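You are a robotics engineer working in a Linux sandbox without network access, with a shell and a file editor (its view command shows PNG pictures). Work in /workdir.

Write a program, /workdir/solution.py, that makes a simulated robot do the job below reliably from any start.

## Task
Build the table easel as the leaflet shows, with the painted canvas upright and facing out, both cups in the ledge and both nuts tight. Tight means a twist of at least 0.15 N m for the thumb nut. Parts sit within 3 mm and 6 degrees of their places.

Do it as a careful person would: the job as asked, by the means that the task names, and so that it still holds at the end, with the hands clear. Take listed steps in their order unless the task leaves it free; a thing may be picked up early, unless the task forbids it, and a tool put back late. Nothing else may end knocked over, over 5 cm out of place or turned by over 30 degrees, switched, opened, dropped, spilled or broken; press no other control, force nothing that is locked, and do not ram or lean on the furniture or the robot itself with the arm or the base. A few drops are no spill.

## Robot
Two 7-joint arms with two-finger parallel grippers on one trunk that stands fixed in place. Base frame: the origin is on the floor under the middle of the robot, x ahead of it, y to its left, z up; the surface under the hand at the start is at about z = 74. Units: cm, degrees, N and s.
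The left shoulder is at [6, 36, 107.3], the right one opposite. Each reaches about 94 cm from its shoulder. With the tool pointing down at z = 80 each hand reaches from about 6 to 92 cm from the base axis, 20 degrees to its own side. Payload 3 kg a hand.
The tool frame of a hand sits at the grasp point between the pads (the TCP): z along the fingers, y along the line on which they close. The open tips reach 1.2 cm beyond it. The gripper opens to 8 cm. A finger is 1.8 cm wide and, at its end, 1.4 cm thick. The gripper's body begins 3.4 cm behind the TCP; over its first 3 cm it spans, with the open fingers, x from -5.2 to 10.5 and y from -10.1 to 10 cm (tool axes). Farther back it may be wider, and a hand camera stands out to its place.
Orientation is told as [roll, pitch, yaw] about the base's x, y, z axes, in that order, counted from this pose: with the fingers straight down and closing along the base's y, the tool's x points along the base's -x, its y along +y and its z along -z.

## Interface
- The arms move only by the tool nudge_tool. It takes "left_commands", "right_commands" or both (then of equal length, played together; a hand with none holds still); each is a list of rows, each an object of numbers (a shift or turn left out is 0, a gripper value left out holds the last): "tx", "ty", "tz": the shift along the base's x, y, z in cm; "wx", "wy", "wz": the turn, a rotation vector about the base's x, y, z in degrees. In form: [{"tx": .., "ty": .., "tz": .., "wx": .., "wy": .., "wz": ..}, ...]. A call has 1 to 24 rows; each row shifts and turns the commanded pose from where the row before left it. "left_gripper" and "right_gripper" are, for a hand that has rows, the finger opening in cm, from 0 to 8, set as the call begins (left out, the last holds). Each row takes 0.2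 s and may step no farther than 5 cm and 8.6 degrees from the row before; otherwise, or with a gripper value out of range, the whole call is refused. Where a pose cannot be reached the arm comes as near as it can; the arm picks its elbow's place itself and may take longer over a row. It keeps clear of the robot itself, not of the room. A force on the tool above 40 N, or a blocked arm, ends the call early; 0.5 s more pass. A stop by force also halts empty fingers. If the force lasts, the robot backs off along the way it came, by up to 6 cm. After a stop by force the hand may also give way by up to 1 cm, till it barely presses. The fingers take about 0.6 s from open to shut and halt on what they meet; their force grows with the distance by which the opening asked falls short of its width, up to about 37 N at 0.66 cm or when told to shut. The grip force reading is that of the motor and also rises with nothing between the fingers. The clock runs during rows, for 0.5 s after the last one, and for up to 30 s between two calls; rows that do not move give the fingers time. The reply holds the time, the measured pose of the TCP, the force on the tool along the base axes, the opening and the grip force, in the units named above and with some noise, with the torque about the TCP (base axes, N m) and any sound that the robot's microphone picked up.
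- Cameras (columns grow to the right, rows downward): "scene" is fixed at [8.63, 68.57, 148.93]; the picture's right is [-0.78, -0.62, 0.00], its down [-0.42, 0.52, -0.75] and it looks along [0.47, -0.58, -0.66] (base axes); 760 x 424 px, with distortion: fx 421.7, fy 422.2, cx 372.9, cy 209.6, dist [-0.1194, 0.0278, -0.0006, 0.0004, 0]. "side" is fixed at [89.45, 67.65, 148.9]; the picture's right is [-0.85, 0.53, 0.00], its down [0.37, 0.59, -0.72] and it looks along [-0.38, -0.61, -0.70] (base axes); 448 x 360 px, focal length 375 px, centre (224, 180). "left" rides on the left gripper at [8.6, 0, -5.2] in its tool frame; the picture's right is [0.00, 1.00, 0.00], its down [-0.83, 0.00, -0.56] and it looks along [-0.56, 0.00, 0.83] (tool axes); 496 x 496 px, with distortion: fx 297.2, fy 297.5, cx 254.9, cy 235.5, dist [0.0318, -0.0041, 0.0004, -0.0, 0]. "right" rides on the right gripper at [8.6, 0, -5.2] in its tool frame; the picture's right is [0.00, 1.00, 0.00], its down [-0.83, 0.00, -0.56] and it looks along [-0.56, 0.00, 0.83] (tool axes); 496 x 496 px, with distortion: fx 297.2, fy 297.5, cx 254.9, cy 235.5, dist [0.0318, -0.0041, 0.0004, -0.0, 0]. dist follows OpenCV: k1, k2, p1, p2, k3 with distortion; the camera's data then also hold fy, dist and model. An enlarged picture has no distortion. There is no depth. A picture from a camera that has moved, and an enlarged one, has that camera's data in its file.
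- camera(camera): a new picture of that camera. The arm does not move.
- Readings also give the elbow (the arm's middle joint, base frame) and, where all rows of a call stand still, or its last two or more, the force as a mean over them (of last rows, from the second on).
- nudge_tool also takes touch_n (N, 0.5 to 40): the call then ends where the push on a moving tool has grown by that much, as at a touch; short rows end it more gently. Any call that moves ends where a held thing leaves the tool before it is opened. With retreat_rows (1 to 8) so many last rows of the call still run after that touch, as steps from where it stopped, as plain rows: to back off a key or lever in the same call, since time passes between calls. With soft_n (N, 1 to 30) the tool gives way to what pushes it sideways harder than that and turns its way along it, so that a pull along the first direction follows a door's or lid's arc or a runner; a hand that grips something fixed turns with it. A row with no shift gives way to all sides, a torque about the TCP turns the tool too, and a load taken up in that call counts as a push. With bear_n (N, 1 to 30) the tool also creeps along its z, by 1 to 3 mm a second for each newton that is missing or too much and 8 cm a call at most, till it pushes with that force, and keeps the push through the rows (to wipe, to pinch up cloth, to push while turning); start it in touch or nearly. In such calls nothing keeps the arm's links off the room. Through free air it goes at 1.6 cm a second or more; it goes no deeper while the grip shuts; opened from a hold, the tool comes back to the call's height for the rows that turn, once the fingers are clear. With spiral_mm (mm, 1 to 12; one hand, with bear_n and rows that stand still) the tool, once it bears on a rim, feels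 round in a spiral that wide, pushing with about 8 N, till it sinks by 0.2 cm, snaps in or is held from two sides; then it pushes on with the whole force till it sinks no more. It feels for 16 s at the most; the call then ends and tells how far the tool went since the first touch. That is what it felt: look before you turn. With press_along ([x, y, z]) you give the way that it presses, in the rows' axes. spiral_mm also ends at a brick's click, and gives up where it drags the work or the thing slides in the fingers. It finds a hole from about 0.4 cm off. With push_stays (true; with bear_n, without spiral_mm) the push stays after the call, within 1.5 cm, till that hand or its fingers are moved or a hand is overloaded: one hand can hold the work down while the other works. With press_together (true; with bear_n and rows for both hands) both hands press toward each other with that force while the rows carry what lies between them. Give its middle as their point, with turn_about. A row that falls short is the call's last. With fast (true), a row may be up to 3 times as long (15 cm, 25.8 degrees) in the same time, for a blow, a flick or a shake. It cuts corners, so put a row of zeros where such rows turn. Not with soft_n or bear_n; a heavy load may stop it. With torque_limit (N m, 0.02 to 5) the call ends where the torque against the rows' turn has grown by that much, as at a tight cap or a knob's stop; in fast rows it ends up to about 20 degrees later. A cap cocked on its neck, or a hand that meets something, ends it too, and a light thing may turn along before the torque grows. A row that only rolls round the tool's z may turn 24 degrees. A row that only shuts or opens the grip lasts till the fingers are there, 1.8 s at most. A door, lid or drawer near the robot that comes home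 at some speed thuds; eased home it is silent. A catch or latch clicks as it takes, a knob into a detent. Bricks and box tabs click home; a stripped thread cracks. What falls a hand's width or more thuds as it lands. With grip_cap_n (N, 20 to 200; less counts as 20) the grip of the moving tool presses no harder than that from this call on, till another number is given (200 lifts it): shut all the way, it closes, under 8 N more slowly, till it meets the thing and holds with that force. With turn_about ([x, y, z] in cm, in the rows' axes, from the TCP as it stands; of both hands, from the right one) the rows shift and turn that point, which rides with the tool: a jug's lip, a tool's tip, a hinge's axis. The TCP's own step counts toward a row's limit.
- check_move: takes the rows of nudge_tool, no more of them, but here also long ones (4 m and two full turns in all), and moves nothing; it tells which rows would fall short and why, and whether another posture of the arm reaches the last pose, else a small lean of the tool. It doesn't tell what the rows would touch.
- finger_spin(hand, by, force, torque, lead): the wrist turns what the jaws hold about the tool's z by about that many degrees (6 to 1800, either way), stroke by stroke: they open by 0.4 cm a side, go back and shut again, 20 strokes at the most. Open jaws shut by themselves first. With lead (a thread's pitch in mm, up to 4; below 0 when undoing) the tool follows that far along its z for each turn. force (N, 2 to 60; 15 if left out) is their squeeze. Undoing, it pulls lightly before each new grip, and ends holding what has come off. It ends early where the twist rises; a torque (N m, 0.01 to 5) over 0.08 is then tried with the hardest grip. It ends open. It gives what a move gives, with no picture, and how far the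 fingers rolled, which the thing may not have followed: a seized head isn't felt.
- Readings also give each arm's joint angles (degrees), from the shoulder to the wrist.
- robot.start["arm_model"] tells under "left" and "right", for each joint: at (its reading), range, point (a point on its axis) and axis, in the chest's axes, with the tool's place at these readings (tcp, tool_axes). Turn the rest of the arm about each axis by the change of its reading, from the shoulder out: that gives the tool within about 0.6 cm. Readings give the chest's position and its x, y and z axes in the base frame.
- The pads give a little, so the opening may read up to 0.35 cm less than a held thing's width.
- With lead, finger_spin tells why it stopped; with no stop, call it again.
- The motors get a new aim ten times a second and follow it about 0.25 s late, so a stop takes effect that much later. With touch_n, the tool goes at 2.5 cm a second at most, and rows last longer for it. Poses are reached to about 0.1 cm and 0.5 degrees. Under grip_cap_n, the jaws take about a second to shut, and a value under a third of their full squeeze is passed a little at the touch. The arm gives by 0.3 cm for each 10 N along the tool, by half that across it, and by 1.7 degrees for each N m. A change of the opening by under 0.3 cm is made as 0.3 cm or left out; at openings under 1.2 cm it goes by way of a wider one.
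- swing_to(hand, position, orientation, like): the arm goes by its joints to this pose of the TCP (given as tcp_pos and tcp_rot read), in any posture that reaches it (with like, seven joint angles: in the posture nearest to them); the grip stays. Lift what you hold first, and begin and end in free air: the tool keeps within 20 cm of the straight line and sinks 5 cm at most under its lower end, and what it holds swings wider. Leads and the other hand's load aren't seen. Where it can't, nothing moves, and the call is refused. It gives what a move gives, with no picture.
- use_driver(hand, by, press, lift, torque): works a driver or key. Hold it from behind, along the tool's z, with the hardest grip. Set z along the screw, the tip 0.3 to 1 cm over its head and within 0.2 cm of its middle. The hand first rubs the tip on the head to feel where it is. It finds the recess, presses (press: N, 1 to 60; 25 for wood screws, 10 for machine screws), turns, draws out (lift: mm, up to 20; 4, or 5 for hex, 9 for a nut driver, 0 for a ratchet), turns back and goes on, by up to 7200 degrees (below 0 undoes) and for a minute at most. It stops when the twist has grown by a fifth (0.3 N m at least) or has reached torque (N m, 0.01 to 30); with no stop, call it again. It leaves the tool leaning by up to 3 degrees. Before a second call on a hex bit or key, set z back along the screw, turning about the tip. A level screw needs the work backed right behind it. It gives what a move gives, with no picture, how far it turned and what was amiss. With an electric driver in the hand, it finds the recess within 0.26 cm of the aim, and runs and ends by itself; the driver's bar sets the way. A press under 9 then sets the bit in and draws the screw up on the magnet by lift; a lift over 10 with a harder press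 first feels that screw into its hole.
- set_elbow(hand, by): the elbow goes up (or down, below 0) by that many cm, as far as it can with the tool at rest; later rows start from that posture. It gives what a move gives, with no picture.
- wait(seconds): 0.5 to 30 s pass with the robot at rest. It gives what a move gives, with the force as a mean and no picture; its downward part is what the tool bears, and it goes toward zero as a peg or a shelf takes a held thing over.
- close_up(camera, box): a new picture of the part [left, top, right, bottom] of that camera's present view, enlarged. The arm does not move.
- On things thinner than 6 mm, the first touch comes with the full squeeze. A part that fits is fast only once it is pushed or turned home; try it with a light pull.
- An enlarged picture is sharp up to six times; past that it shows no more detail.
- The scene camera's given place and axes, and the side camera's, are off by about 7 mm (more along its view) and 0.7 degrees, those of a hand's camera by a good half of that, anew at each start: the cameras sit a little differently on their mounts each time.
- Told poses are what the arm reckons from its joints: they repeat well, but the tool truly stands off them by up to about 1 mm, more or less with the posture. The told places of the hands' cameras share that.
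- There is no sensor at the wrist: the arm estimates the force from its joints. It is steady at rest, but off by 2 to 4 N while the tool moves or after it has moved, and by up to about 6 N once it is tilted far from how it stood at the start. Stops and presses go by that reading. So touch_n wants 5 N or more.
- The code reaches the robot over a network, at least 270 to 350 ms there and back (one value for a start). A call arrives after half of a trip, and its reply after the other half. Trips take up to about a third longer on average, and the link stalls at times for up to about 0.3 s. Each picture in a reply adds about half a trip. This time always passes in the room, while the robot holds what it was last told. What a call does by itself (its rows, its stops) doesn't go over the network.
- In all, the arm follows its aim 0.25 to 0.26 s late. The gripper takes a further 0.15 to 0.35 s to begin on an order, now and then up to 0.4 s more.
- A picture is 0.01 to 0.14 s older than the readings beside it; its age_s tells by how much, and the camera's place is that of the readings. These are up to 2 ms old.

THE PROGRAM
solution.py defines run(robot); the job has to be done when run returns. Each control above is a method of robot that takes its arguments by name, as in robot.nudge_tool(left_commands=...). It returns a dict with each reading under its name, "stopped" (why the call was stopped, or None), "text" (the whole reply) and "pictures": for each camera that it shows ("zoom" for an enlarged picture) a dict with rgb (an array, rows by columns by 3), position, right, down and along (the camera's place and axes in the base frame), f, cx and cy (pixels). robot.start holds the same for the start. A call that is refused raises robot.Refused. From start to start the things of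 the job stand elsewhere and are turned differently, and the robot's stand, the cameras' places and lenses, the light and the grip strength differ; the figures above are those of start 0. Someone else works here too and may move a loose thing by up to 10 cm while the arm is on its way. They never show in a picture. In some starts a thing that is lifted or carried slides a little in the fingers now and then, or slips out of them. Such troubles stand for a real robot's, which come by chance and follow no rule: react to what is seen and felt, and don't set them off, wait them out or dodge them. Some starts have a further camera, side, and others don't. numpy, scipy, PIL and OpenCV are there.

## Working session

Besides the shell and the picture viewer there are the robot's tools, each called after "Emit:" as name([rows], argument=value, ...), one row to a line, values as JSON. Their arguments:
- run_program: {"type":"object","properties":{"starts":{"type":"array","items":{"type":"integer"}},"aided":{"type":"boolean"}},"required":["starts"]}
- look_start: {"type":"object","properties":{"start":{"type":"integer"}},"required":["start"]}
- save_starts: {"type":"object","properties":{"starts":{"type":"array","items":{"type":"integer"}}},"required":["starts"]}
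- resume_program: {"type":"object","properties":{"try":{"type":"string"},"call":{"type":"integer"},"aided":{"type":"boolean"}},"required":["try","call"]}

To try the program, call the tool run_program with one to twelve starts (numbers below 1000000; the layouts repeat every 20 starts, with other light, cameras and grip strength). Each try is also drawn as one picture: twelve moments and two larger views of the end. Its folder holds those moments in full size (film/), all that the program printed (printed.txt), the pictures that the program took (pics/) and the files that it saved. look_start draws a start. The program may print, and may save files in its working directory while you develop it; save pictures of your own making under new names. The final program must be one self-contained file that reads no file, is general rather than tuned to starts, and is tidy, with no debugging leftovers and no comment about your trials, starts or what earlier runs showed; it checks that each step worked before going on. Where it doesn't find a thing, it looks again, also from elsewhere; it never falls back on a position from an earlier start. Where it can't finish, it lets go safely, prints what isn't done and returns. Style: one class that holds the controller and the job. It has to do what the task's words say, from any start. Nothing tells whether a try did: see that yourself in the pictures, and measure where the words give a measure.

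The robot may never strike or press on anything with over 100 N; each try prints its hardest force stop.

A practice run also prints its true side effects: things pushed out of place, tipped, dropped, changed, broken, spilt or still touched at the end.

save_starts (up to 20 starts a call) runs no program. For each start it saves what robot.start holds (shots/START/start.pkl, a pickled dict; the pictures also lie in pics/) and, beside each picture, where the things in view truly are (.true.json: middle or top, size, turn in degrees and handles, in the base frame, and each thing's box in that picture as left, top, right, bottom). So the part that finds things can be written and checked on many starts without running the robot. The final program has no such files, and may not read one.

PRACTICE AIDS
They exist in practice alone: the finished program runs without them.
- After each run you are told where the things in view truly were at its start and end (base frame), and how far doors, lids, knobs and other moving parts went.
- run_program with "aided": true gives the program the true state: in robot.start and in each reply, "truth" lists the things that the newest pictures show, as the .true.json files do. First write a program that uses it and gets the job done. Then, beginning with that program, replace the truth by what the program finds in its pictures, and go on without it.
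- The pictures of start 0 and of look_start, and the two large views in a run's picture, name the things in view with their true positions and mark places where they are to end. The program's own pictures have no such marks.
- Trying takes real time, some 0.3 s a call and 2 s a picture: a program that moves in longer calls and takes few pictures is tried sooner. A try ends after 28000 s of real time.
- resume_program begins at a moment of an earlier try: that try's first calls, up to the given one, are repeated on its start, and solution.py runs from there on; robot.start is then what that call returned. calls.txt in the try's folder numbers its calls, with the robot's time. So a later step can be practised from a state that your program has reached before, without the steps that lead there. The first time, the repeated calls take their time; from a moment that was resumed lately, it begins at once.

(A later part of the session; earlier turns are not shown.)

```bash
cd /workdir; cat src/a_model.py src/b_motion.py
```

```text
"""Builds the table easel with two arms, guided by the hand cameras and by touch.

Lengths are in cm, angles in degrees, forces in N. A pose is a 4 x 4 matrix. The easel's axes
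are x across, y to the back and z up, and each part has these axes once it is in its place.
"""
import contextlib
import itertools
from types import SimpleNamespace as Record

import cv2
import numpy as np
from scipy import ndimage
from scipy.spatial import ConvexHull
from scipy.spatial.transform import Rotation

X, Y, Z = np.eye(3)
HANDS = ("left", "right")
OTHER = {"left": "right", "right": "left"}
SIDE = {"left": 1, "right": -1}
TOOL_DOWN = np.diag([-1.0, 1.0, -1.0, 1.0])
TABLE_TOP = 74.0
TABLE_COLOUR = np.array([105, 119, 100])
BOARD_THICKNESS = 0.9
BACK_OFF = 8.0
NUT_TORQUE = 0.23
CELL = 0.35
GRID_SIZE = (260, 420)
CELLS = np.dstack([*np.indices(GRID_SIZE), np.zeros(GRID_SIZE)]) * CELL + (12, -62, 0)
SURVEY_SPOTS = {"left": [(42, 46, 121), (62, 38, 121), (42, 14, 121)],
                "right": [(42, -20, 121), (62, -26, 121), (57, -3, 120)]}
SURVEY_SHIFTS = [(0, 0, 0), (5, 6, 0), (-6, -7, 0), (0, 0, 0), (9, -4, 0), (-4, 8, 0)]


# ---------------------------------------------------------------- poses

def pose(shift=(0, 0, 0), turn=(0, 0, 0)):
    """The pose with this origin and this rotation vector."""
    matrix = np.eye(4)
    matrix[:3, :3] = cv2.Rodrigues(np.radians(np.array(turn, float)))[0]
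    matrix[:3, 3] = shift
    return matrix


def inverse(frame):
    return np.linalg.inv(frame)


def apply(frame, points):
    return np.asarray(points, float) @ frame[:3, :3].T + frame[:3, 3]


def length(vector):
    return np.linalg.norm(vector, axis=-1)


def unit(vector):
    vector = np.asarray(vector, float)
    return vector / np.maximum(length(vector), 1e-9)[..., None]


def shifted(frame, shift):
    return pose(shift) @ frame


def placed_at(frame, origin):
    return shifted(frame, origin - frame[:3, 3])


def difference(start, end):
    """The shift and the rotation vector that lead from one pose to another."""
    turn = Rotation.from_matrix(end[:3, :3] @ start[:3, :3].T).as_rotvec(degrees=True)
    return end[:3, 3] - start[:3, 3], turn


def between(start, end, share):
    shift, turn = difference(start, end)
    return placed_at(pose(turn=turn * share) @ start, start[:3, 3] + shift * share)


def swing(start, end):
    """The smallest rotation vector that turns one direction into another."""
    axis = np.cross(start, end)
    return unit(axis) * np.degrees(np.arctan2(length(axis), np.dot(start, end)))


def frame_of(origin, z_axis, x_towards):
    z_axis = unit(z_axis)
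    y_axis = unit(np.cross(z_axis, x_towards))
    matrix = np.eye(4)
    matrix[:3] = np.column_stack([np.cross(y_axis, z_axis), y_axis, z_axis, origin])
    return matrix


def heading(frame):
    return np.degrees(np.arctan2(frame[1, 0], frame[0, 0]))


# ---------------------------------------------------------------- shapes

def solid(corners):
    """A convex body: its corners, its planes and its edges with their two face normals."""
    corners = np.unique(np.round(corners, 5), axis=0)
    hull = ConvexHull(corners)
    edges = []
    for face, neighbours in enumerate(hull.neighbors):
        for k, other in enumerate(neighbours):
            normals = hull.equations[[face, other], :3]
            if other > face and normals[0] @ normals[1] < 0.9999:
                edges.append((*corners[np.delete(hull.simplices[face], k)], *normals))
    return Record(corners=corners, planes=np.unique(hull.equations.round(4), axis=0),
                  edges=edges, faces=corners[hull.simplices])


def rectangle(x, y, width, depth):
    return np.array([x, y]) + np.array([[-1, -1], [1, -1], [1, 1], [-1, 1]]) * [width, depth] / 2


def circle(x, y, radius, sides=24):
    angles = np.arange(sides) * 2 * np.pi / sides
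    return np.column_stack([x + radius * np.cos(angles), y + radius * np.sin(angles)])


def prism(outline, bottom, top, bevels=(0, 0), frame=np.eye(4)):
    """A solid over an outline, with its lower and upper end bevelled."""
    middle, half = outline.mean(0), np.ptp(outline, axis=0) / 2
    levels = [(bottom, bevels[0]), (bottom + bevels[0], 0), (top - bevels[1], 0), (top, bevels[1])]
    return solid(apply(frame, [[*(middle + (point - middle) * (1 - inset / half)), z]
                               for z, inset in levels for point in outline]))


def rim(outline, z, facing=1):
    """The edges round a hole in a level face."""
    points = np.column_stack([outline, np.full(len(outline), z)])
    return [(a, b, facing * Z, facing * Z) for a, b in zip(points, np.roll(points, 1, axis=0))]


def depth_in(planes, points):
    """How far points lie outside a convex body; below zero inside."""
    return (points @ planes[:, :3].T + planes[:, 3]).max(axis=1)


def distance_to(planes, points):
    """How far points lie from a convex body, also where an edge or a corner is nearest."""
    nearest = points
    for _ in range(3):
        depths = nearest @ planes[:, :3].T + planes[:, 3]
        nearest = nearest - planes[depths.argmax(1), :3] * depths.max(1).clip(0)[:, None]
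    return length(nearest - points)


def surface_points(solids, spacing=0.7):
    points = []
    for a, b, c in np.concatenate([body.faces for body in solids]):
        steps = int(max(length(b - a), length(c - a), length(c - b)) / spacing) + 1
        u, v = np.mgrid[:steps + 1, :steps + 1].reshape(2, -1) / steps
        points.append((a + np.outer(u, b - a) + np.outer(v, c - a))[u + v <= 1.001])
    points = np.concatenate(points)
    keep = np.unique(np.round(points / spacing), axis=0, return_index=True)[1]
    return np.concatenate([points[keep]] + [body.corners for body in solids])


def shape(solids, rims=(), plain=(), colour=None, peeks=((6, 0), (2, 0)), **more):
    """A part's model: points on the edges that a camera can find, and its bulk.

    Plain solids add to the bulk but give no edges.
    """
    bodies = list(solids) + list(plain)
    edges = [(body, edge) for body in solids for edge in body.edges] + [(None, e) for e in rims]
    rows = []
    for number, (owner, (a, b, first, second)) in enumerate(edges):
        count = int(np.ceil(length(b - a) / min(0.6, 0.2 + 0.03 * length(b - a))))
        points = a + np.outer((np.arange(count) + 0.5) / count, b - a)
        for body in bodies:
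            if owner is not None and body is not owner:
                points = points[depth_in(body.planes, points) > 0.07]
        rows += [[*p, *unit(b - a), *first, *second, number] for p in points]
    rows = np.array(rows)
    corners = np.concatenate([body.corners for body in bodies])
    normals = rows[:, 6:12].reshape(-1, 2, 3)
    bend = (normals[:, 0] * normals[:, 1]).sum(1)
    return Record(solids=bodies, points=rows[:, :3], along=rows[:, 3:6], normals=normals,
                  edge=rows[:, 12].astype(int), sharp=(bend < 0.8) | (bend > 0.9999),
                  corners=corners, middle=(corners.min(0) + corners.max(0)) / 2,
                  size=length(np.ptp(corners, axis=0)), span=min(6, corners[:, 0].max()),
                  colour=colour, peeks=peeks, **more)


def joined(parts):
    """One model of several wooden parts, each given as its model and its pose."""
    def turned(name):
        return np.concatenate([getattr(model, name) @ frame[:3, :3].T for model, frame in parts])

    return Record(
        solids=[solid(apply(frame, body.corners)) for model, frame in parts for body in model.solids],
        points=np.concatenate([apply(frame, model.points) for model, frame in parts]),
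        edge=np.concatenate([model.edge + 1000 * n for n, (model, _) in enumerate(parts)]),
        sharp=np.concatenate([model.sharp for model, _ in parts]),
        along=turned("along"), normals=turned("normals"), middle=parts[0][0].middle, colour="warm")


def gripper_solids(opening):
    """The hand in its tool frame; the first two solids are the finger tips."""
    solids = [prism(rectangle(0, s * (opening / 2 + 0.7), 1.8, 1.4), -0.95, 1.2) for s in (-1, 1)]
    for s in (-1, 1):
        solids.append(solid([[x, s * (opening / 2 + y), z] for x in (-0.95, 0.95) for y, z in
                             [(0.7, -0.9), (1.4, -0.9), (2.6, -2.4), (2.6, -3.4), (1.2, -3.4)]]))
    return solids + HAND_BODY


HAND_BODY = [
    prism(rectangle(0, 0, 3.9, 20.6), -11.2, -3.4),
    prism(rectangle(-4.05, 0, 2.4, 3.4), -8.2, -4.45),
    prism(rectangle(0, 0.7, 4.6, 19.6), -15.3, -11.2),
    prism(circle(0, 0, 4.7, 10), -25.0, -11.0),
    prism(rectangle(0, 0, 1.1, 1.1), 0, 5.8, frame=pose((2.8, 0, -9.7), (0, 69, 0))),
    prism(rectangle(0, 0, 2.8, 2.9), -1.2, 1.2, frame=pose((9.0, 0, -6.75), (0, -34, 0))),
]


def grasp(point, approach, camera_side, tilt, width, dislike=0):
    """A hold on a part: the tool's pose in the part's frame, and the width between the pads.

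    A tilt above zero raises the camera away from the part, one below zero lowers it.
    """
    frame = frame_of(point, approach, camera_side) @ pose(turn=(0, tilt, 0))
    return Record(frame=frame, across=frame[:3, 1], width=width, play=1.6, dislike=dislike)


def upset_holds(width, aside):
    """Holds beside the middle of a batten that lies upside down or on one of its edges."""
    return ([grasp((aside * s, 0, 0.25), Z, -s * X, tilt, width) for s in (-1, 1) for tilt in (30, 42)]
            + [grasp((aside * s, (width / 2 - 0.6) * up, 0.9), -up * Y, side * s * X, -tilt * side, 1.8)
               for s in (-1, 1) for up in (-1, 1) for side, tilt in ((-1, 25), (-1, 0), (1, 0))])


def part_shapes():
    """The parts as the leaflet names them.

    rests: the part's axes that can point up when it lies loose; turns: turns about z that
    leave it the same; grasps: holds that can put it in its place; lifts: further holds that
    only get it off the table; lead: how far it goes in; peeks: how far back and to the front
    of its seat the hand holds it to see past it.
    """
    both = (-1, 1)
    quarters = [pose(turn=(0, 0, angle))[:3, :3] for angle in (0, 90, 180, 270)]
    twelfths = [pose(turn=(0, 0, angle))[:3, :3] for angle in range(0, 360, 30)]
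    holes = [(0, 1.28, 1.28), (-3.1, 0.88, 2.68), (3.1, 0.88, 2.68), (-7.7, 1.08, 1.08)]
    brace_side = np.array([[-2.2, 0], [2.1, 0], [2.1, 4], [-0.4, 4], [-2.2, 1]])
    return {
        "base": shape(
            [prism(rectangle(6 * s, 0, 3, 19), 0, 2.6) for s in both],
            [e for s in both for y, w, d in holes for e in rim(rectangle(6 * s, y, w, d), 2.6)],
            [prism(rectangle(0, 0, 9, 3.2), 0, 2.2), prism(rectangle(0, 7.8, 9, 2.4), 0, 2.2)],
            "warm", count=1, rests=[Z], turns=[0], lead=0, lifts=[],
            grasps=[grasp((0, 0, 1.5), -Z, s * X, 0, 3.2) for s in both]
            + [grasp((6 * r, y, 1.5), -Z, s * Y, 0, 3, 0.2) for r in both for s in both
               for y in (-3, 3.4)]),
        "stretcher": shape(
            [prism(rectangle(0, 0, 15, 1.8), 0, 1.6, (0.05, 0.05))]
            + [prism(rectangle(6 * s, 0, 1, 1), -1, 0, (0.12, 0)) for s in both],
            colour="warm", count=1, rests=[Y, Z, -Z], turns=[0, 180], lead=1.0,
            peeks=((5, 4), (1.5, 3.2)),
            grasps=[grasp((0, 0, 1.2), -Z, s * X, 0, 1.8) for s in both],
            lifts=[grasp((3.8 * s, 0.75 * up, 0.8), -up * Y, -s * X, tilt, 1.6)
                   for tilt in (35, 25) for s in both for up in both]
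            + [grasp((x, 0.75 * up, 0.8), -up * Y, s * X, 0, 1.6)
               for x in (-3, 0, 3) for s in both for up in both]
            + [grasp((3.8 * s, 0, 0.05), Z, -s * X, 25, 1.8) for s in both]),
        "upright": shape(
            [prism(rectangle(0, 0, 1.8, 1.8), 0, 19.8, (0.05, 0.2)),
             prism(rectangle(0, 0, 1.2, 1.2), -1.6, 0, (0.14, 0))],
            plain=[prism(circle(0, 0, 0.12, 4), 19.8, 22.6)],
            colour="warm", count=2, rests=[Y], turns=[0, 90, 180, 270], lead=1.6,
            lifts=[grasp((0, 0.75, z), -Y, s * Z, tilt, 1.8, abs(z - 10) / 10 + abs(tilt) / 60)
                   for z in (5, 10, 15) for s in both for tilt in (0, 28, -20)],
            grasps=[grasp(q @ (0, 0.75, 8), q @ -Y, -Z, tilt, 1.8)
                    for tilt in (30, 20) for q in quarters]),
        "brace": shape(
            [solid([[0.7 * s, y, z] for s in both for y, z in brace_side]),
             prism(rectangle(0, 0, 0.8, 2.6), -1, 0, (0.12, 0))],
            colour="warm", count=4, rests=[X, -X, -Y, -Z], turns=[0], lead=1.0,
            grasps=[grasp((0, -0.25, 2.8), -Z, -Y, -34, 1.4)],
            lifts=[grasp((0.8 * s, -0.05, 0.6), -s * X, side * Z, tilt, 4.3)
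                   for side, tilt in ((-1, -12), (-1, -3), (1, 0)) for s in both]
            + [grasp((0.8 * s, 0.45, 1.5), -s * X, r * Y, 0, 5, 0.5) for s in both for r in both]
            + [grasp((0, 0, 1.6), Y, Z, 0, 1.4), grasp((0, 0.8, 0.8), Z, Y, 0, 1.4)]),
        "ledge": shape(
            [prism(rectangle(0, 0, 27, 5.6), 0, 1.8)],
            rim(rectangle(0, -1.15, 15.2, 1.7), 1.8)
            + [e for s in both for e in rim(circle(11 * s, 0, 1.6), 1.8)
               + rim(rectangle(6 * s, 1, 1.92, 1.92), 1.8)
               + rim(rectangle(6 * s, 1, 1.92, 1.92), 0, -1)],
            colour="warm", count=1, rests=[Z, -Z, Y, -Y], turns=[0], lead=18.5,
            lifts=[grasp((x, 0, 1.6), -Z, s * X, 0, 5.6, abs(x) / 10)
                   for x in (-8, -4, 0, 4, 8) for s in both] + upset_holds(5.6, 3),
            grasps=[grasp((10.6 * s, 0, 1.7), -Z, s * X, -25, 5.6) for s in both]),
        "canvas": shape(
            [prism(rectangle(0, 0, 15, 1.6), 0, 15)],
            colour="white", count=1, rests=[Z], turns=[0], lead=0.6, lifts=[],
            peeks=((6, 3.6), (2, 1.8)),
            grasps=[grasp((1.5 * s, 0, 13.9), -Z, s * X, 0, 1.6) for s in both]),
        "rail": shape(
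            [prism(rectangle(0, 0, 17, 5), 0, 1.8)],
            [e for s in both for z, facing in ((1.8, 1), (0, -1))
             for e in rim(circle(6 * s, 1.2, 0.42, 16), z, facing)]
            + rim(rectangle(0, -0.95, 15.2, 1.7), 0, -1),
            colour="warm", count=1, rests=[Z, -Z, Y, -Y], turns=[0], lead=3.0,
            peeks=((5, 8), (1, 5)), lifts=upset_holds(5, 5),
            grasps=[grasp((x, 0, 1.5), -Z, s * X, 0, 5, abs(x) / 5)
                    for x in (-4, -2, 0, 2, 4) for s in both]),
        "nut": shape(
            [prism(circle(0, 0, 1.23), 0, 1.2, (0.08, 0.08))], rim(circle(0, 0, 0.335, 12), 1.2),
            colour="warm", count=2, rests=[Z], turns=range(0, 360, 30), lead=1.2,
            lifts=[grasp(offset * q @ X + 1.65 * Z, -Z, q @ X, tilt, 2.45, 0.8)
                   for tilt, offset in ((22, 0.3), (44, -0.2), (-22, -0.3)) for q in twelfths]
            + [grasp(0.6 * (q @ X + Z), -q @ X, q @ Y, 0, 1.2) for q in quarters],
            grasps=[grasp((0, 0, 1.45), -Z, q @ X, 0, 2.45) for q in twelfths]),
        "cup": shape(
            [prism(circle(0, 0, 1.5), 0, 3.4, (0.1, 0))], rim(circle(0, 0, 1.4), 3.4),
            count=2, rests=[Z, X, -Z], turns=range(0, 360, 30), lead=1.0,
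< truncated lines 321-349 >
...for x in (6, -6)]
    + [("ledge", pose((0, -1, 6.6))), ("canvas", pose((0, -2.15, 7.8))),
       ("rail", pose((0, -1.2, 22.2)))]
    + [("nut", pose((x, 0, 24.0))) for x in (6, -6)]
    + [("cup", pose((x, -1, 7.4))) for x in (11, -11)])


def new_thing(kind, place, carrier=None, model=None, parts=()):
    """A thing's place counts from its carrier: the room (None), a hand or "base".

    parts: the known things that it stands for or belongs to, and that so can't hide it.
    """
    return Record(kind=kind, shape=model or SHAPES[kind], place=place, carrier=carrier, seat=None,
                  parts=parts)


class EaselBuilder:
    """The controller and the job. A step that goes wrong raises RuntimeError and is tried again."""

    def __init__(self, robot):
        self.robot = robot
        self.readings = robot.start
        self.bias = {hand: np.eye(4) for hand in HANDS}
        self.arms = robot.start["arm_model"]
        self.chest = np.array(robot.start["chest position"])
        self.lens = {hand: robot.start["pictures"][hand] for hand in HANDS}
        self.mount = {hand: inverse(self.tool(hand)) @ self.told_camera(self.lens[hand])
                      for hand in HANDS}
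        self.mount_error = {hand: np.eye(4) for hand in HANDS}
        self.gains = {hand: self.white_balance(self.lens[hand]["rgb"]) for hand in HANDS}
        self.body_points = surface_points(HAND_BODY)
        self.finger_points = surface_points(gripper_solids(0)[1:4:2], 0.4)
        self.part_points = {kind: surface_points(SHAPES[kind].solids) for kind in SHAPES}
        self.random = np.random.default_rng(0)
        self.calibrated = set()
        self.holds_used = []
        self.holds_failed = []
        self.things = []
        self.base = None
        self.board = None
        self.table = None

    # ------------------------------------------------------------ what is where

    def tool(self, hand):
        frame = pose(self.readings[f"{hand}_tcp_pos"])
        angles = self.readings[f"{hand}_tcp_rot"]
        frame[:3, :3] = Rotation.from_euler("xyz", angles, degrees=True).as_matrix()
        return frame @ TOOL_DOWN @ self.bias[hand]

    def opening(self, hand):
        return self.readings[f"{hand}_opening"]

    def add_thing(self, kind, place, model=None):
        self.things.append(new_thing(kind, place, model=model))
        return self.things[-1]

    def forget(self, thing):
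        self.things = [other for other in self.things if other is not thing]

    def frame(self, carrier, view=None):
        """A carrier's pose, now or when the view was taken."""
        if carrier in HANDS:
            return view.frames[carrier] if view else self.tool(carrier)
        return self.base.place if carrier == "base" else np.eye(4)

    def where(self, thing):
        return self.frame(thing.carrier) @ thing.place

    def hand_to(self, carrier, thing):
        thing.place = inverse(self.frame(carrier)) @ self.where(thing)
        thing.carrier = carrier

    def held(self, hand):
        return next((thing for thing in self.things if thing.carrier == hand), None)

    def loose(self, kind):
        return [thing for thing in self.things if thing.kind == kind and thing.carrier is None]

    def surface_under(self, point):
        local = np.abs(apply(inverse(self.board.place), point))
        return self.board.place[2, 3] + BOARD_THICKNESS * (local[0] < 41 and local[1] < 15)

    # ------------------------------------------------------------ reach and clearance

    def arm_pose(self, hand, joints):
        """The tool's pose and each joint's point and axis at these joint angles."""
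        arm = self.arms[hand]
        frame, points, axes = pose(self.chest), [], []
        for point, axis, angle in zip(arm["point"], arm["axis"], joints - arm["at"]):
            points.append(apply(frame, point))
            axes.append(frame[:3, :3] @ axis)
            turn = pose(turn=np.multiply(axis, angle))
            turn[:3, 3] = point - turn[:3, :3] @ point
            frame = frame @ turn
        tool = frame_of(arm["tcp"], arm["tool_axes"][2], arm["tool_axes"][0])
        return frame @ tool, np.array(points), np.array(axes)

    def lean_and_yaw(self, hand, tool):
        """Splits the tool's turn into a lean and a yaw within the last joint's range."""
        lean = swing(-Z, tool[:3, 2])
        yaw = heading(pose(turn=-lean) @ tool @ TOOL_DOWN)
        out = tool[:3, 3] - 20 * tool[:3, 2] - self.arms[hand]["point"][0]
        bearing = np.degrees(np.arctan2(out[1], out[0]))
        middle = bearing + SIDE[hand] * np.mean(self.arms[hand]["range"][6])
        return lean, middle + (yaw - middle + 180) % 360 - 180, bearing

    def posture(self, hand, tool):
        """Joint angles with the elbow up that reach this pose, or None."""
        low, high = np.transpose(self.arms[hand]["range"]) + np.array([[6], [-6]])
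        low[3] += 28
        lean, yaw, bearing = self.lean_and_yaw(hand, tool)
        easy = np.array([-SIDE[hand] * bearing, 15, 0, 110, 0, 55, SIDE[hand] * (yaw - bearing)])
        if not low[6] - 12 < easy[6] < high[6] + 12:
            return None
        joints, last_miss = np.clip(easy, low, high), np.inf
        for step in range(45):
            aim = pose(turn=-lean * max(0, 1 - step / 8)) @ tool
            now, points, axes = self.arm_pose(hand, joints)
            shift, turn = difference(now, placed_at(aim, tool[:3, 3]))
            if step > 10 and length(shift) < 0.1 and length(turn) < 0.3:
                return joints
            if step % 4 == 0:
                if step > 12 and length(shift) > max(1, 0.9 * last_miss):
                    break
                last_miss = length(shift)
            jacobian = np.vstack([np.radians(np.cross(axes, now[:3, 3] - points)).T, axes.T / 2])
            solver = jacobian.T @ np.linalg.inv(jacobian @ jacobian.T + 0.002 * np.eye(6))
            comfort = (np.clip(joints, low + 15, high - 15) - joints) * 0.5 + (easy - joints) * 0.03
            comfort *= step < 25
            change = solver @ (np.r_[shift, turn / 2] - jacobian @ comfort) + comfort
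            joints = np.clip(joints + change / max(1, np.abs(change).max() / 15), low, high)
        return None

    def strain(self, hand, tools, bodies=()):
        """A cost for how awkward these poses are for the arm; infinite out of reach."""
        low, high = np.transpose(self.arms[hand]["range"])
        worst = 0
        for tool in tools:
            joints = self.posture(hand, tool)
            if joints is None:
                return np.inf
            play = np.minimum(joints - low, high - joints) - [0, 0, 0, 30, 0, 0, 0]
            _, points, axes = self.arm_pose(hand, joints)
            forearm = np.concatenate([np.linspace(points[3], points[5], 12), points[6:],
                                      points[5] + np.outer([-3, 3], axes[5])])
            room = self.clearance(forearm, bodies, enough=9, measure=distance_to)
            if room < 5.5:
                return np.inf
            worst = max(worst, (np.clip(1 - play / 35, 0, 1) ** 2).sum() + abs(joints[2]) / 100
                        + (9 - room) ** 2 / 8)
        return worst

    def hand_points(self, opening):
        finger = self.finger_points + opening / 2 * Y
        return np.concatenate([self.body_points, finger, finger * [1, -1, 1]])

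    @staticmethod
    def bodies(solids, frame, owner=None):
        """Solids set at a pose, each with a sphere round it."""
        result = []
        for body in solids:
            corners = apply(frame, body.corners)
            middle = corners.mean(0)
            result.append(Record(planes=body.planes @ inverse(frame), corners=corners, owner=owner,
                                 middle=middle, radius=length(corners - middle).max()))
        return result

    def obstacles(self, without=(), hands=()):
        """The things in the room, and these hands."""
        bodies = [body for thing in self.things if not any(thing is t for t in without)
                  for body in self.bodies(thing.shape.solids, self.where(thing), thing)]
        for hand in hands:
            bodies += self.bodies(gripper_solids(self.opening(hand)), self.tool(hand), hand)
        return bodies

    @staticmethod
    def clearance(points, bodies, floor=TABLE_TOP, enough=3.0, measure=depth_in):
        """How far these points stay from the table and from these bodies."""
        least = min(enough, points[:, 2].min() - floor)
        low, high = points.min(0) - enough, points.max(0) + enough
        for body in bodies:
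            if (body.corners.max(0) > low).all() and (body.corners.min(0) < high).all():
                near = points[length(points - body.middle) < body.radius + enough]
                if len(near):
                    least = min(least, measure(body.planes, near).min())
        return least

    # ------------------------------------------------------------ moving

    def act(self, control, **arguments):
        """Calls a control of the robot; returns why it stopped, if it did."""
        try:
            reply = getattr(self.robot, control)(**arguments)
        except self.robot.Refused as refusal:
            raise RuntimeError(f"{control} was refused: {refusal}") from refusal
        self.readings = {**self.readings, **reply}
        return reply["stopped"]

    def rows(self, hand, path, step=np.inf, turn_step=np.inf):
        """The shifts and turns that take the tool through these poses."""
        rows, last = [], self.tool(hand)
        for goal in path:
            shift, turn = difference(last, goal)
            count = int(max(length(shift) / step, length(turn) / turn_step)) + 1
            values = (np.r_[shift, turn] / count).tolist()
            rows += [dict(zip(("tx", "ty", "tz", "wx", "wy", "wz"), values))] * count
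            last = goal
        return rows

    def follow(self, hand, path, step=3.5, grip=None, rest=2, **options):
        """Takes the tool through these poses; returns why it stopped, if it did."""
        rows = self.rows(hand, path, step, 7) + [{"tz": 0.0}] * rest
        if grip is not None:
            options[f"{hand}_gripper"] = float(min(grip, 8))
        for first in range(0, len(rows), 24):
            stopped = self.act("nudge_tool", **{f"{hand}_commands": rows[first:first + 24]},
                               **options)
            if stopped:
                return stopped
        return None

    def can_follow(self, hand, path):
        rows = self.rows(hand, path[::-(len(path) // 24 + 1)][::-1])
        return "would fall short" not in self.robot.check_move(**{f"{hand}_commands": rows})["text"]

    def settle(self, hand, goal):
        """Takes out the small error that a move leaves."""
        for _ in range(3):
            shift, turn = difference(self.tool(hand), goal)
            if length(shift) < 0.035 and length(turn) < 0.2:
                break
            self.follow(hand, [goal], step=1)

    def route(self, hand, start, goal, height):
        """Poses that rise to a height, cross over while turning, and come down on the goal."""
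        (lean0, yaw0, bearing), (lean1, yaw1, _) = (self.lean_and_yaw(hand, t) for t in (start, goal))
        wound = bearing + SIDE[hand] * self.readings[f"{hand}_joint angles"][6]
        yaw0 += 360 * round((wound - yaw0) / 360)
        first, last = (np.maximum(t[:3, 3], [-np.inf, -np.inf, height]) for t in (start, goal))
        count = int(max(length(last - first) / 3.3,
                        (abs(yaw1 - yaw0) + length(lean1 - lean0)) / 6.8)) + 1
        across = [pose(first + (last - first) * s, lean0 + (lean1 - lean0) * s)
                  @ pose(turn=(yaw0 + (yaw1 - yaw0) * s) * Z) @ TOOL_DOWN
                  for s in np.linspace(0, 1, count + 1)]
        return self.line(start, across[0]) + across[1:] + self.line(across[-1], goal)

    @staticmethod
    def line(start, goal):
        count = int((length(goal[:3, 3] - start[:3, 3]) + 3.1) / 3.2)
        return [between(start, goal, (k + 1) / count) for k in range(count)]

    def clear_routes(self, hand, goal, opening):
        """Routes that touch nothing known, the low and roomy ones first."""
        start, load, points = self.tool(hand), self.held(hand), self.hand_points(opening)
        if load:
            points = np.concatenate([points, apply(load.place, self.part_points[load.kind])])
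        bodies = self.obstacles([load], [OTHER[hand]])
        ends = [(tool, self.clearance(apply(tool, points), bodies) - 0.15) for tool in (start, goal)]

        def is_clear(tool, tight):
            needed = 2.5
            for end, room in ends:
                shift, turn = difference(end, tool)
                away = length(shift[:2] if tight else shift) + length(turn) / 10
                needed = min(needed, min(room, 0.2 if tight else room) + 0.1 * away)
            return self.clearance(apply(tool, points), bodies) >= needed

        steps = [7 * X, -7 * X, 7 * Y, -7 * Y, 15 * SIDE[hand] * Y]
        detours = ([(start, goal)] * 2 + [(shifted(start, step), goal) for step in steps]
                   + [(start, shifted(goal, step)) for step in steps])
        for number, (first, last) in enumerate(detours):
            paths = (self.line(start, first) + self.route(hand, first, last, height) + self.line(last, goal)
                     for height in [0, *np.arange(min(start[2, 3], goal[2, 3]) + 4, 135, 4)])
            yield from itertools.islice(
                (path for path in paths if all(is_clear(tool, number > 0) for tool in path)), 3)

    def travel(self, hand, goal, grip=None):
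        """Goes to a pose by the first clear route that the arm can follow."""
        routes = self.clear_routes(hand, goal, max(self.opening(hand), min(grip or 0, 8)))
        path = next((path for path in routes if self.can_follow(hand, path)), None)
        if not path:
            raise RuntimeError(f"the {hand} hand has no clear route")
        stopped = self.follow(hand, path, grip=grip)
        shift, turn = difference(self.tool(hand), goal)
        if stopped or length(shift) > 1 or length(turn) > 4:
            raise RuntimeError(f"the {hand} hand did not arrive ({stopped or 'out of reach'})")

    def park(self, hand):
        """Puts a hand out of the other one's way, with its elbow up."""
        position, yaw = (58, 58 * SIDE[hand], 112), 20 * SIDE[hand]
        goal = pose(position, yaw * Z) @ TOOL_DOWN
        joints = self.posture(hand, goal)
        try:
            if length(self.tool(hand)[:3, 3] - position) > 3:
                self.travel(hand, goal)
        except RuntimeError:
            self.move(hand, shifted(self.tool(hand), max(0, 110 - self.tool(hand)[2, 3]) * Z))
        if np.abs(joints - self.readings[f"{hand}_joint angles"]).max() > 20:
            self.act("swing_to", hand=hand, position=list(position), orientation=[0, 0, yaw],
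                     like=joints.tolist())
```

```bash
cd /workdir; sed -n 318,353p src/a_model.py; cat src/c_vision.py
```

```text
        "cup": shape(
            [prism(circle(0, 0, 1.5), 0, 3.4, (0.1, 0))], rim(circle(0, 0, 1.4), 3.4),
            count=2, rests=[Z, X, -Z], turns=range(0, 360, 30), lead=1.0,
            lifts=[grasp(1.7 * Z + 0.7 * s * Z, -s * Z, q @ X, 0, 3) for q in twelfths for s in both]
            + [grasp(0.15 * q @ X + 0.8 * Z, Z, q @ X, -42, 3, 0.5) for q in twelfths]
            + [grasp(1.7 * Z, -X, s * Z, 0, 3) for s in both]
            + [grasp(0.8 * X + 1.7 * Z, -X, s * Y, 0, 3.4, 1) for s in both],
            grasps=[grasp(offset * q @ X + 2.8 * Z, -Z, q @ X, tilt, 3, dislike)
                    for tilt, offset, dislike in ((-30, 0, 0), (-48, 0.15, 1.5)) for q in twelfths]),
    }


SHAPES = part_shapes()
KINDS = ("canvas", "base", "ledge", "rail", "upright", "stretcher", "brace", "nut", "cup")
HANDED_OVER = ("stretcher", "upright", "brace", "ledge", "rail")
SHAPES["board"] = shape([prism(rectangle(0, 0, 82, 30), 0, BOARD_THICKNESS)], turns=[0, 180])
SHAPES["leaflet"] = shape([solid([[x, y, z] for x in (-21, 21) for y, z in
                                  [(0, 0), (13, 26.5), (19.3, 0)]])], turns=[0])
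SHAPES["holder"] = shape([prism(rectangle(0, 0, 7, 3), 0, 1)])
SHAPES["stud"] = shape([prism(circle(0, 0, 0.3, 16), 21.4, 22.6, (0, 0.12))], colour="warm")
SHAPES["stud"].sharp[:] = False
HALF_TURN = pose(turn=180 * Z)
CUP_FLIP = pose(3.4 * Z, 180 * X)
WORK_SPACE = prism(rectangle(0, 0, 31, 25), -2, 10)
FOOTPRINT = prism(rectangle(0, 0, 14.6, 18.6), -2, 30)

# The leaflet's steps, each with its part's pose on the base.
STEPS = (
    [("stretcher", pose((0, -7.7, 2.6)))]
    + [("upright", pose((x, 0, 2.6))) for x in (6, -6)]
    + [("brace", pose((x, 0, 2.6), (0, 0, yaw)) @ pose((0, -3.1, 0)))
       for yaw in (0, 180) for x in (6, -6)]
    + [("ledge", pose((0, -1, 6.6))), ("canvas", pose((0, -2.15, 7.8))),
       ("rail", pose((0, -1.2, 22.2)))]
    + [("nut", pose((x, 0, 24.0))) for x in (6, -6)]
    + [("cup", pose((x, -1, 7.4))) for x in (11, -11)])

    # ------------------------------------------------------------ pictures

    @staticmethod
    def told_camera(picture):
        return frame_of(picture["position"], picture["along"], picture["right"])

    @staticmethod
    def white_balance(rgb):
        """Gains that give the green table top the same colour in any light."""
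        red, green, blue = np.moveaxis(rgb + 1.0, 2, 0)
        table = rgb[(green * green > 1.16 * red * blue) & (green > 1.03 * red)]
        return TABLE_COLOUR / np.median(table, axis=0) if len(table) > 2000 else np.ones(3)

    def camera(self, view):
        return view.told @ self.mount_error[view.hand]

    @staticmethod
    def project(lens, local):
        """Pixels of points that are given in the camera's frame."""
        return local[..., :2] / np.maximum(local[..., 2:], 0.5) * lens["f"] + [lens["cx"], lens["cy"]]

    def snap(self, hand, points=None, margin=1.0):
        """A picture from a hand's camera, enlarged to these points if any are given."""
        lens = self.lens[hand]
        size = np.array(lens["rgb"].shape[1::-1])
        low, high = np.zeros(2), size
        if points is not None:
            camera = self.tool(hand) @ self.mount[hand] @ self.mount_error[hand]
            local = apply(inverse(camera), points)
            pixels = np.clip(self.project(lens, local), 0, size)
            side = np.ptp(pixels, axis=0).max() + 2 * margin * lens["f"] / np.median(length(local))
            side = np.clip(side, size.min() / 5, size.min())
            low = np.clip((pixels.min(0) + pixels.max(0) - side) / 2, 0, size - side)
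            high = low + side
        box = [int(value) for value in (*low, *high)]
        view = self.view_of(hand, self.robot.close_up(camera=hand, box=box)["pictures"]["zoom"])
        self.bias[hand] = self.bias[hand] @ inverse(self.tool(hand)) @ view.frames[hand]
        return view

    def view_of(self, hand, picture):
        """A picture with its edges and colours, and what stood in view when it was taken."""
        rgb = cv2.GaussianBlur(np.float32(picture["rgb"] * self.gains[hand]), (0, 0), 0.9)
        red, green, blue = np.moveaxis(rgb + 1, 2, 0)
        channels = np.dstack([rgb.mean(2), 0.8 * (red - blue), 0.8 * (green - (red + blue) / 2)])
        told = self.told_camera(picture)
        frames = {carrier: self.tool(carrier) for carrier in HANDS}
        frames[hand] = told @ inverse(self.mount[hand])
        view = Record(
            hand=hand, lens=picture, told=told, frames=frames, brightness=channels[..., 0],
            slopes=[cv2.Sobel(channels, -1, dx, 1 - dx, scale=1 / 8) for dx in (1, 0)],
            warmth=np.log(red / blue), greenness=np.log(green * green / (red * blue)) / 2,
            hands=self.bodies(gripper_solids(self.opening(hand))[:-1], frames[hand])
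            + self.bodies(gripper_solids(self.opening(OTHER[hand])), frames[OTHER[hand]]))
        view.green = (view.greenness > 0.09) & (green > 1.04 * red)
        view.warm = (view.warmth > 0.32) & (red > 1.02 * green)
        return view

    def blockers(self, view, without=()):
        """What may hide something in this view."""
        bodies = list(view.hands)
        for thing in self.things:
            if not any(thing is other for other in (self.board, *without)):
                bodies += self.bodies(thing.shape.solids, self.frame(thing.carrier, view) @ thing.place)
        return bodies

    @staticmethod
    def hidden(points, eye, bodies, margin):
        """Which points have a body, grown by the margin, between them and the eye."""
        result = np.zeros(len(points), bool)
        rays = eye - points
        for body in bodies:
            share = np.clip(((body.middle - points) * rays).sum(1) / (rays * rays).sum(1), 0, 1)
            near = length(points + rays * share[:, None] - body.middle) < body.radius + 0.5
            if near.any():
                rate = rays[near] @ body.planes[:, :3].T + 1e-9
                cross = (margin - points[near] @ body.planes[:, :3].T - body.planes[:, 3]) / rate
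                result[near] |= (np.where(rate < 0, cross, 0).max(1).clip(0)
                                 < np.where(rate > 0, cross, 1).min(1).clip(None, 1))
        return result

    # ------------------------------------------------------------ fitting a model to pictures

    def edge_points(self, model, place, view, camera, blockers):
        """The model's edge points that show in a view, and how each moves across its edge."""
        eye = camera[:3, 3]
        facing = (model.normals * unit(apply(inverse(place), eye) - model.points)[:, None]).sum(2)
        outline = (facing.max(1) > 0) & (facing.min(1) <= 0)
        keep = np.flatnonzero(outline | (model.sharp & (facing.min(1) > 0) & (facing.max(1) > 0.15)))
        points = apply(place, model.points[keep])
        local = apply(inverse(camera), points)
        pixels = self.project(view.lens, local)
        ahead = apply(inverse(camera) @ place, model.points[keep] + 0.01 * model.along[keep])
        along = (self.project(view.lens, ahead) - pixels) * local[:, 2:] / view.lens["f"] / 0.01
        seen = ((pixels > 4) & (pixels < np.array(view.warm.shape[::-1]) - 5)).all(1)
        seen &= (local[:, 2] > 2) & (length(along) > 0.25)
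        seen &= ~self.hidden(points, eye, self.bodies(model.solids, place), -0.02)
        seen[seen] = ~self.hidden(points[seen], eye, blockers, 0.1)
        across, local = unit(along[seen])[:, ::-1] * [1, -1], local[seen]
        rate = np.column_stack([across, -(across * local[:, :2]).sum(1) / local[:, 2]])
        edge = model.edge[keep[seen]]
        return Record(points=points[seen], pixels=pixels[seen], across=across,
                      rate=rate * view.lens["f"] / local[:, 2:] @ camera[:3, :3].T,
                      scale=view.lens["f"] / local[:, 2], index=keep[seen],
                      weight=np.minimum(1, 4 / np.bincount(edge)[edge]) ** 0.5)

    @staticmethod
    def edge_profiles(view, marks, reach, colour):
        """How strong an edge the picture has at each pixel step across the model's edges."""
        across = marks.across[:, None]
        along = across[..., ::-1] * [1, -1]
        spots = marks.pixels[:, None] + np.arange(-reach, reach + 1)[:, None] * across

        def sample(image, offset):
            return cv2.remap(image, (spots + offset).astype(np.float32), None, cv2.INTER_LINEAR)

        dx, dy = (sum(sample(s, k * along) for k in (-2, 0, 2)) / 3 for s in view.slopes)
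        strength = length(dx * across[..., :1] + dy * across[..., 1:])
        strength -= 1.2 * length(dx * along[..., :1] + dy * along[..., 1:])
        if colour == "warm":
            warm = view.warm.astype(np.float32)
            strength *= np.maximum(sample(warm, 3 * across), sample(warm, -3 * across))
        return strength.clip(0)

    @staticmethod
    def motion_rates(marks, frame):
        """Pixels that each edge point moves per cm and per degree along a frame's axes."""
        spin = np.radians(np.cross(marks.points - frame[:3, 3], marks.rate))
        return np.hstack([marks.rate @ frame[:3, :3], spin @ frame[:3, :3]])

    def best_alignment(self, profiles, rates, weights, middle):
        """The change, in standard deviations, that puts most edge points on edges."""
        reach = profiles.shape[1] // 2
        response = profiles / (profiles + 4)
        rows = np.arange(len(profiles))[:, None]
        mean, spread = np.zeros(len(middle)), np.eye(len(middle))
        for width in np.geomspace(max(reach / 8, 1.5), 1, 6):
            wide = ndimage.maximum_filter1d(response, 2 * int(width) + 1, axis=1)
            wide = (ndimage.gaussian_filter1d(wide, width, axis=1) + response / 3) * weights[:, None]
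            trials = self.random.multivariate_normal(mean, spread, 700, method="cholesky")
            trials[0], trials[1] = mean, 0
            columns = np.clip(np.rint(rates @ trials.T).astype(int) + reach, 0, 2 * reach)
            scores = wide[rows, columns].sum(0) / weights.sum()
            best = trials[np.argsort(0.003 * ((trials - middle) ** 2).sum(1) - scores)[:25]]
            mean, spread = best[:8].mean(0), 1.3 * np.cov(best.T) + 0.04 * spread
        return best[0]

    @staticmethod
    def nearest_edges(profiles):
        """Offset and strength of the edge that lies nearest the middle of each profile."""
        steps = np.arange(1, profiles.shape[1] - 1) - profiles.shape[1] // 2
        before, here, after = profiles[:, :-2], profiles[:, 1:-1], profiles[:, 2:]
        merit = np.where((here >= before) & (here > after), here, 0) * np.exp(-steps ** 2 / 8)
        pick = (np.arange(len(profiles)), merit.argmax(1))
        bend = np.minimum(before[pick] - 2 * here[pick] + after[pick], -1e-6)
        offset = steps[pick[1]] + np.clip((before[pick] - after[pick]) / bend / 2, -1, 1)
        return offset, here[pick] * (merit[pick] > 0)

    def fit(self, thing, views, slack, axes=np.eye(4), search=True, calibrate=False):
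        """The thing's place that agrees best with the edges in the views.

        slack: how far off it may be, in cm and degrees along the axes. With calibrate, the
        camera's mount is fitted too. Each view but the last may wobble a little, as the arm's
        error changes with its posture. The result's support is the share of the edges found.
        """
        model = thing.shape
        pivot = axes if thing.carrier in HANDS else placed_at(axes, apply(thing.place, model.middle))
        blockers = [self.blockers(view, (thing, *thing.parts)) for view in views]
        slack = np.r_[slack, [0.4] * 6 * calibrate, [0] * 3, [0.05] * 3 * (len(views) - 1)]
        state, searches = np.zeros(len(slack)), 2 * search
        for step in range(searches + 5):
            change = state * slack
            place = pivot @ pose(change[:3], change[3:6]) @ inverse(pivot) @ thing.place
            remount = pose(change[6:9], change[9:12]) if calibrate else np.eye(4)
            marks, rates = [], []
            for number, view in enumerate(views):
                wobble = slice(len(slack) - 3 * number - 3, len(slack) - 3 * number)
                camera = shifted(self.camera(view) @ remount, change[wobble])
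                frame = self.frame(thing.carrier, view)
                marks.append(self.edge_points(model, frame @ place, view, camera, blockers[number]))
                rate = np.zeros((len(marks[-1].points), len(slack)))
                rate[:, :6] = self.motion_rates(marks[-1], frame @ pivot)
                if calibrate:
                    rate[:, 6:12] = -self.motion_rates(marks[-1], camera)
                rate[:, wobble] = -marks[-1].rate
                rates.append(rate * slack)
            rates = np.concatenate(rates)
            if len(rates) < 8:
                return Record(place=thing.place, support=0, supports=[0] * len(views), found=0,
                              expected=0)
            narrow = 0.3 ** step
            reach = int(np.clip(2.5 * narrow * np.median(length(rates)), 6, 90))
            profiles = np.concatenate([
                self.edge_profiles(view, mark, reach if step < searches else 5, model.colour)
                for view, mark in zip(views, marks) if len(mark.points)])
            weights = np.concatenate([mark.weight for mark in marks])
            if step < searches:
                free = 12 if calibrate else 6
                state[:free] += narrow * self.best_alignment(
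                    profiles, narrow * rates[:, :free], weights, -state[:free] / narrow * (step == 0))
                continue
            offsets, strengths = self.nearest_edges(profiles)
            tolerance = 0.6 + 0.008 * np.concatenate([mark.scale for mark in marks])
            trust = weights * strengths / (strengths + 5) / (0.6 * tolerance) ** 2
            update = np.zeros(len(state))
            for _ in range(4):
                misses = (offsets - rates @ update) / tolerance
                heavy = rates.T * (trust / (1 + misses ** 2) ** 1.5)
                normal = heavy @ rates + np.eye(len(state))
                update = np.linalg.solve(normal, heavy @ offsets - state)
            state += update
        found = weights * (np.abs(misses) < 1.3) * np.minimum(1, strengths / 2.5)
        cuts = np.cumsum([len(mark.points) for mark in marks])[:-1]
        return Record(place=place, remount=remount, found=found.sum(), expected=weights.sum(), marks=marks,
                      support=found.sum() / weights.sum(),
                      doubt=np.sqrt(np.diag(np.linalg.inv(normal)))[:6] * slack[:6],
                      supports=[part.sum() / max(whole.sum(), 4) for part, whole in
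                                zip(np.split(found, cuts), np.split(weights, cuts))])
```

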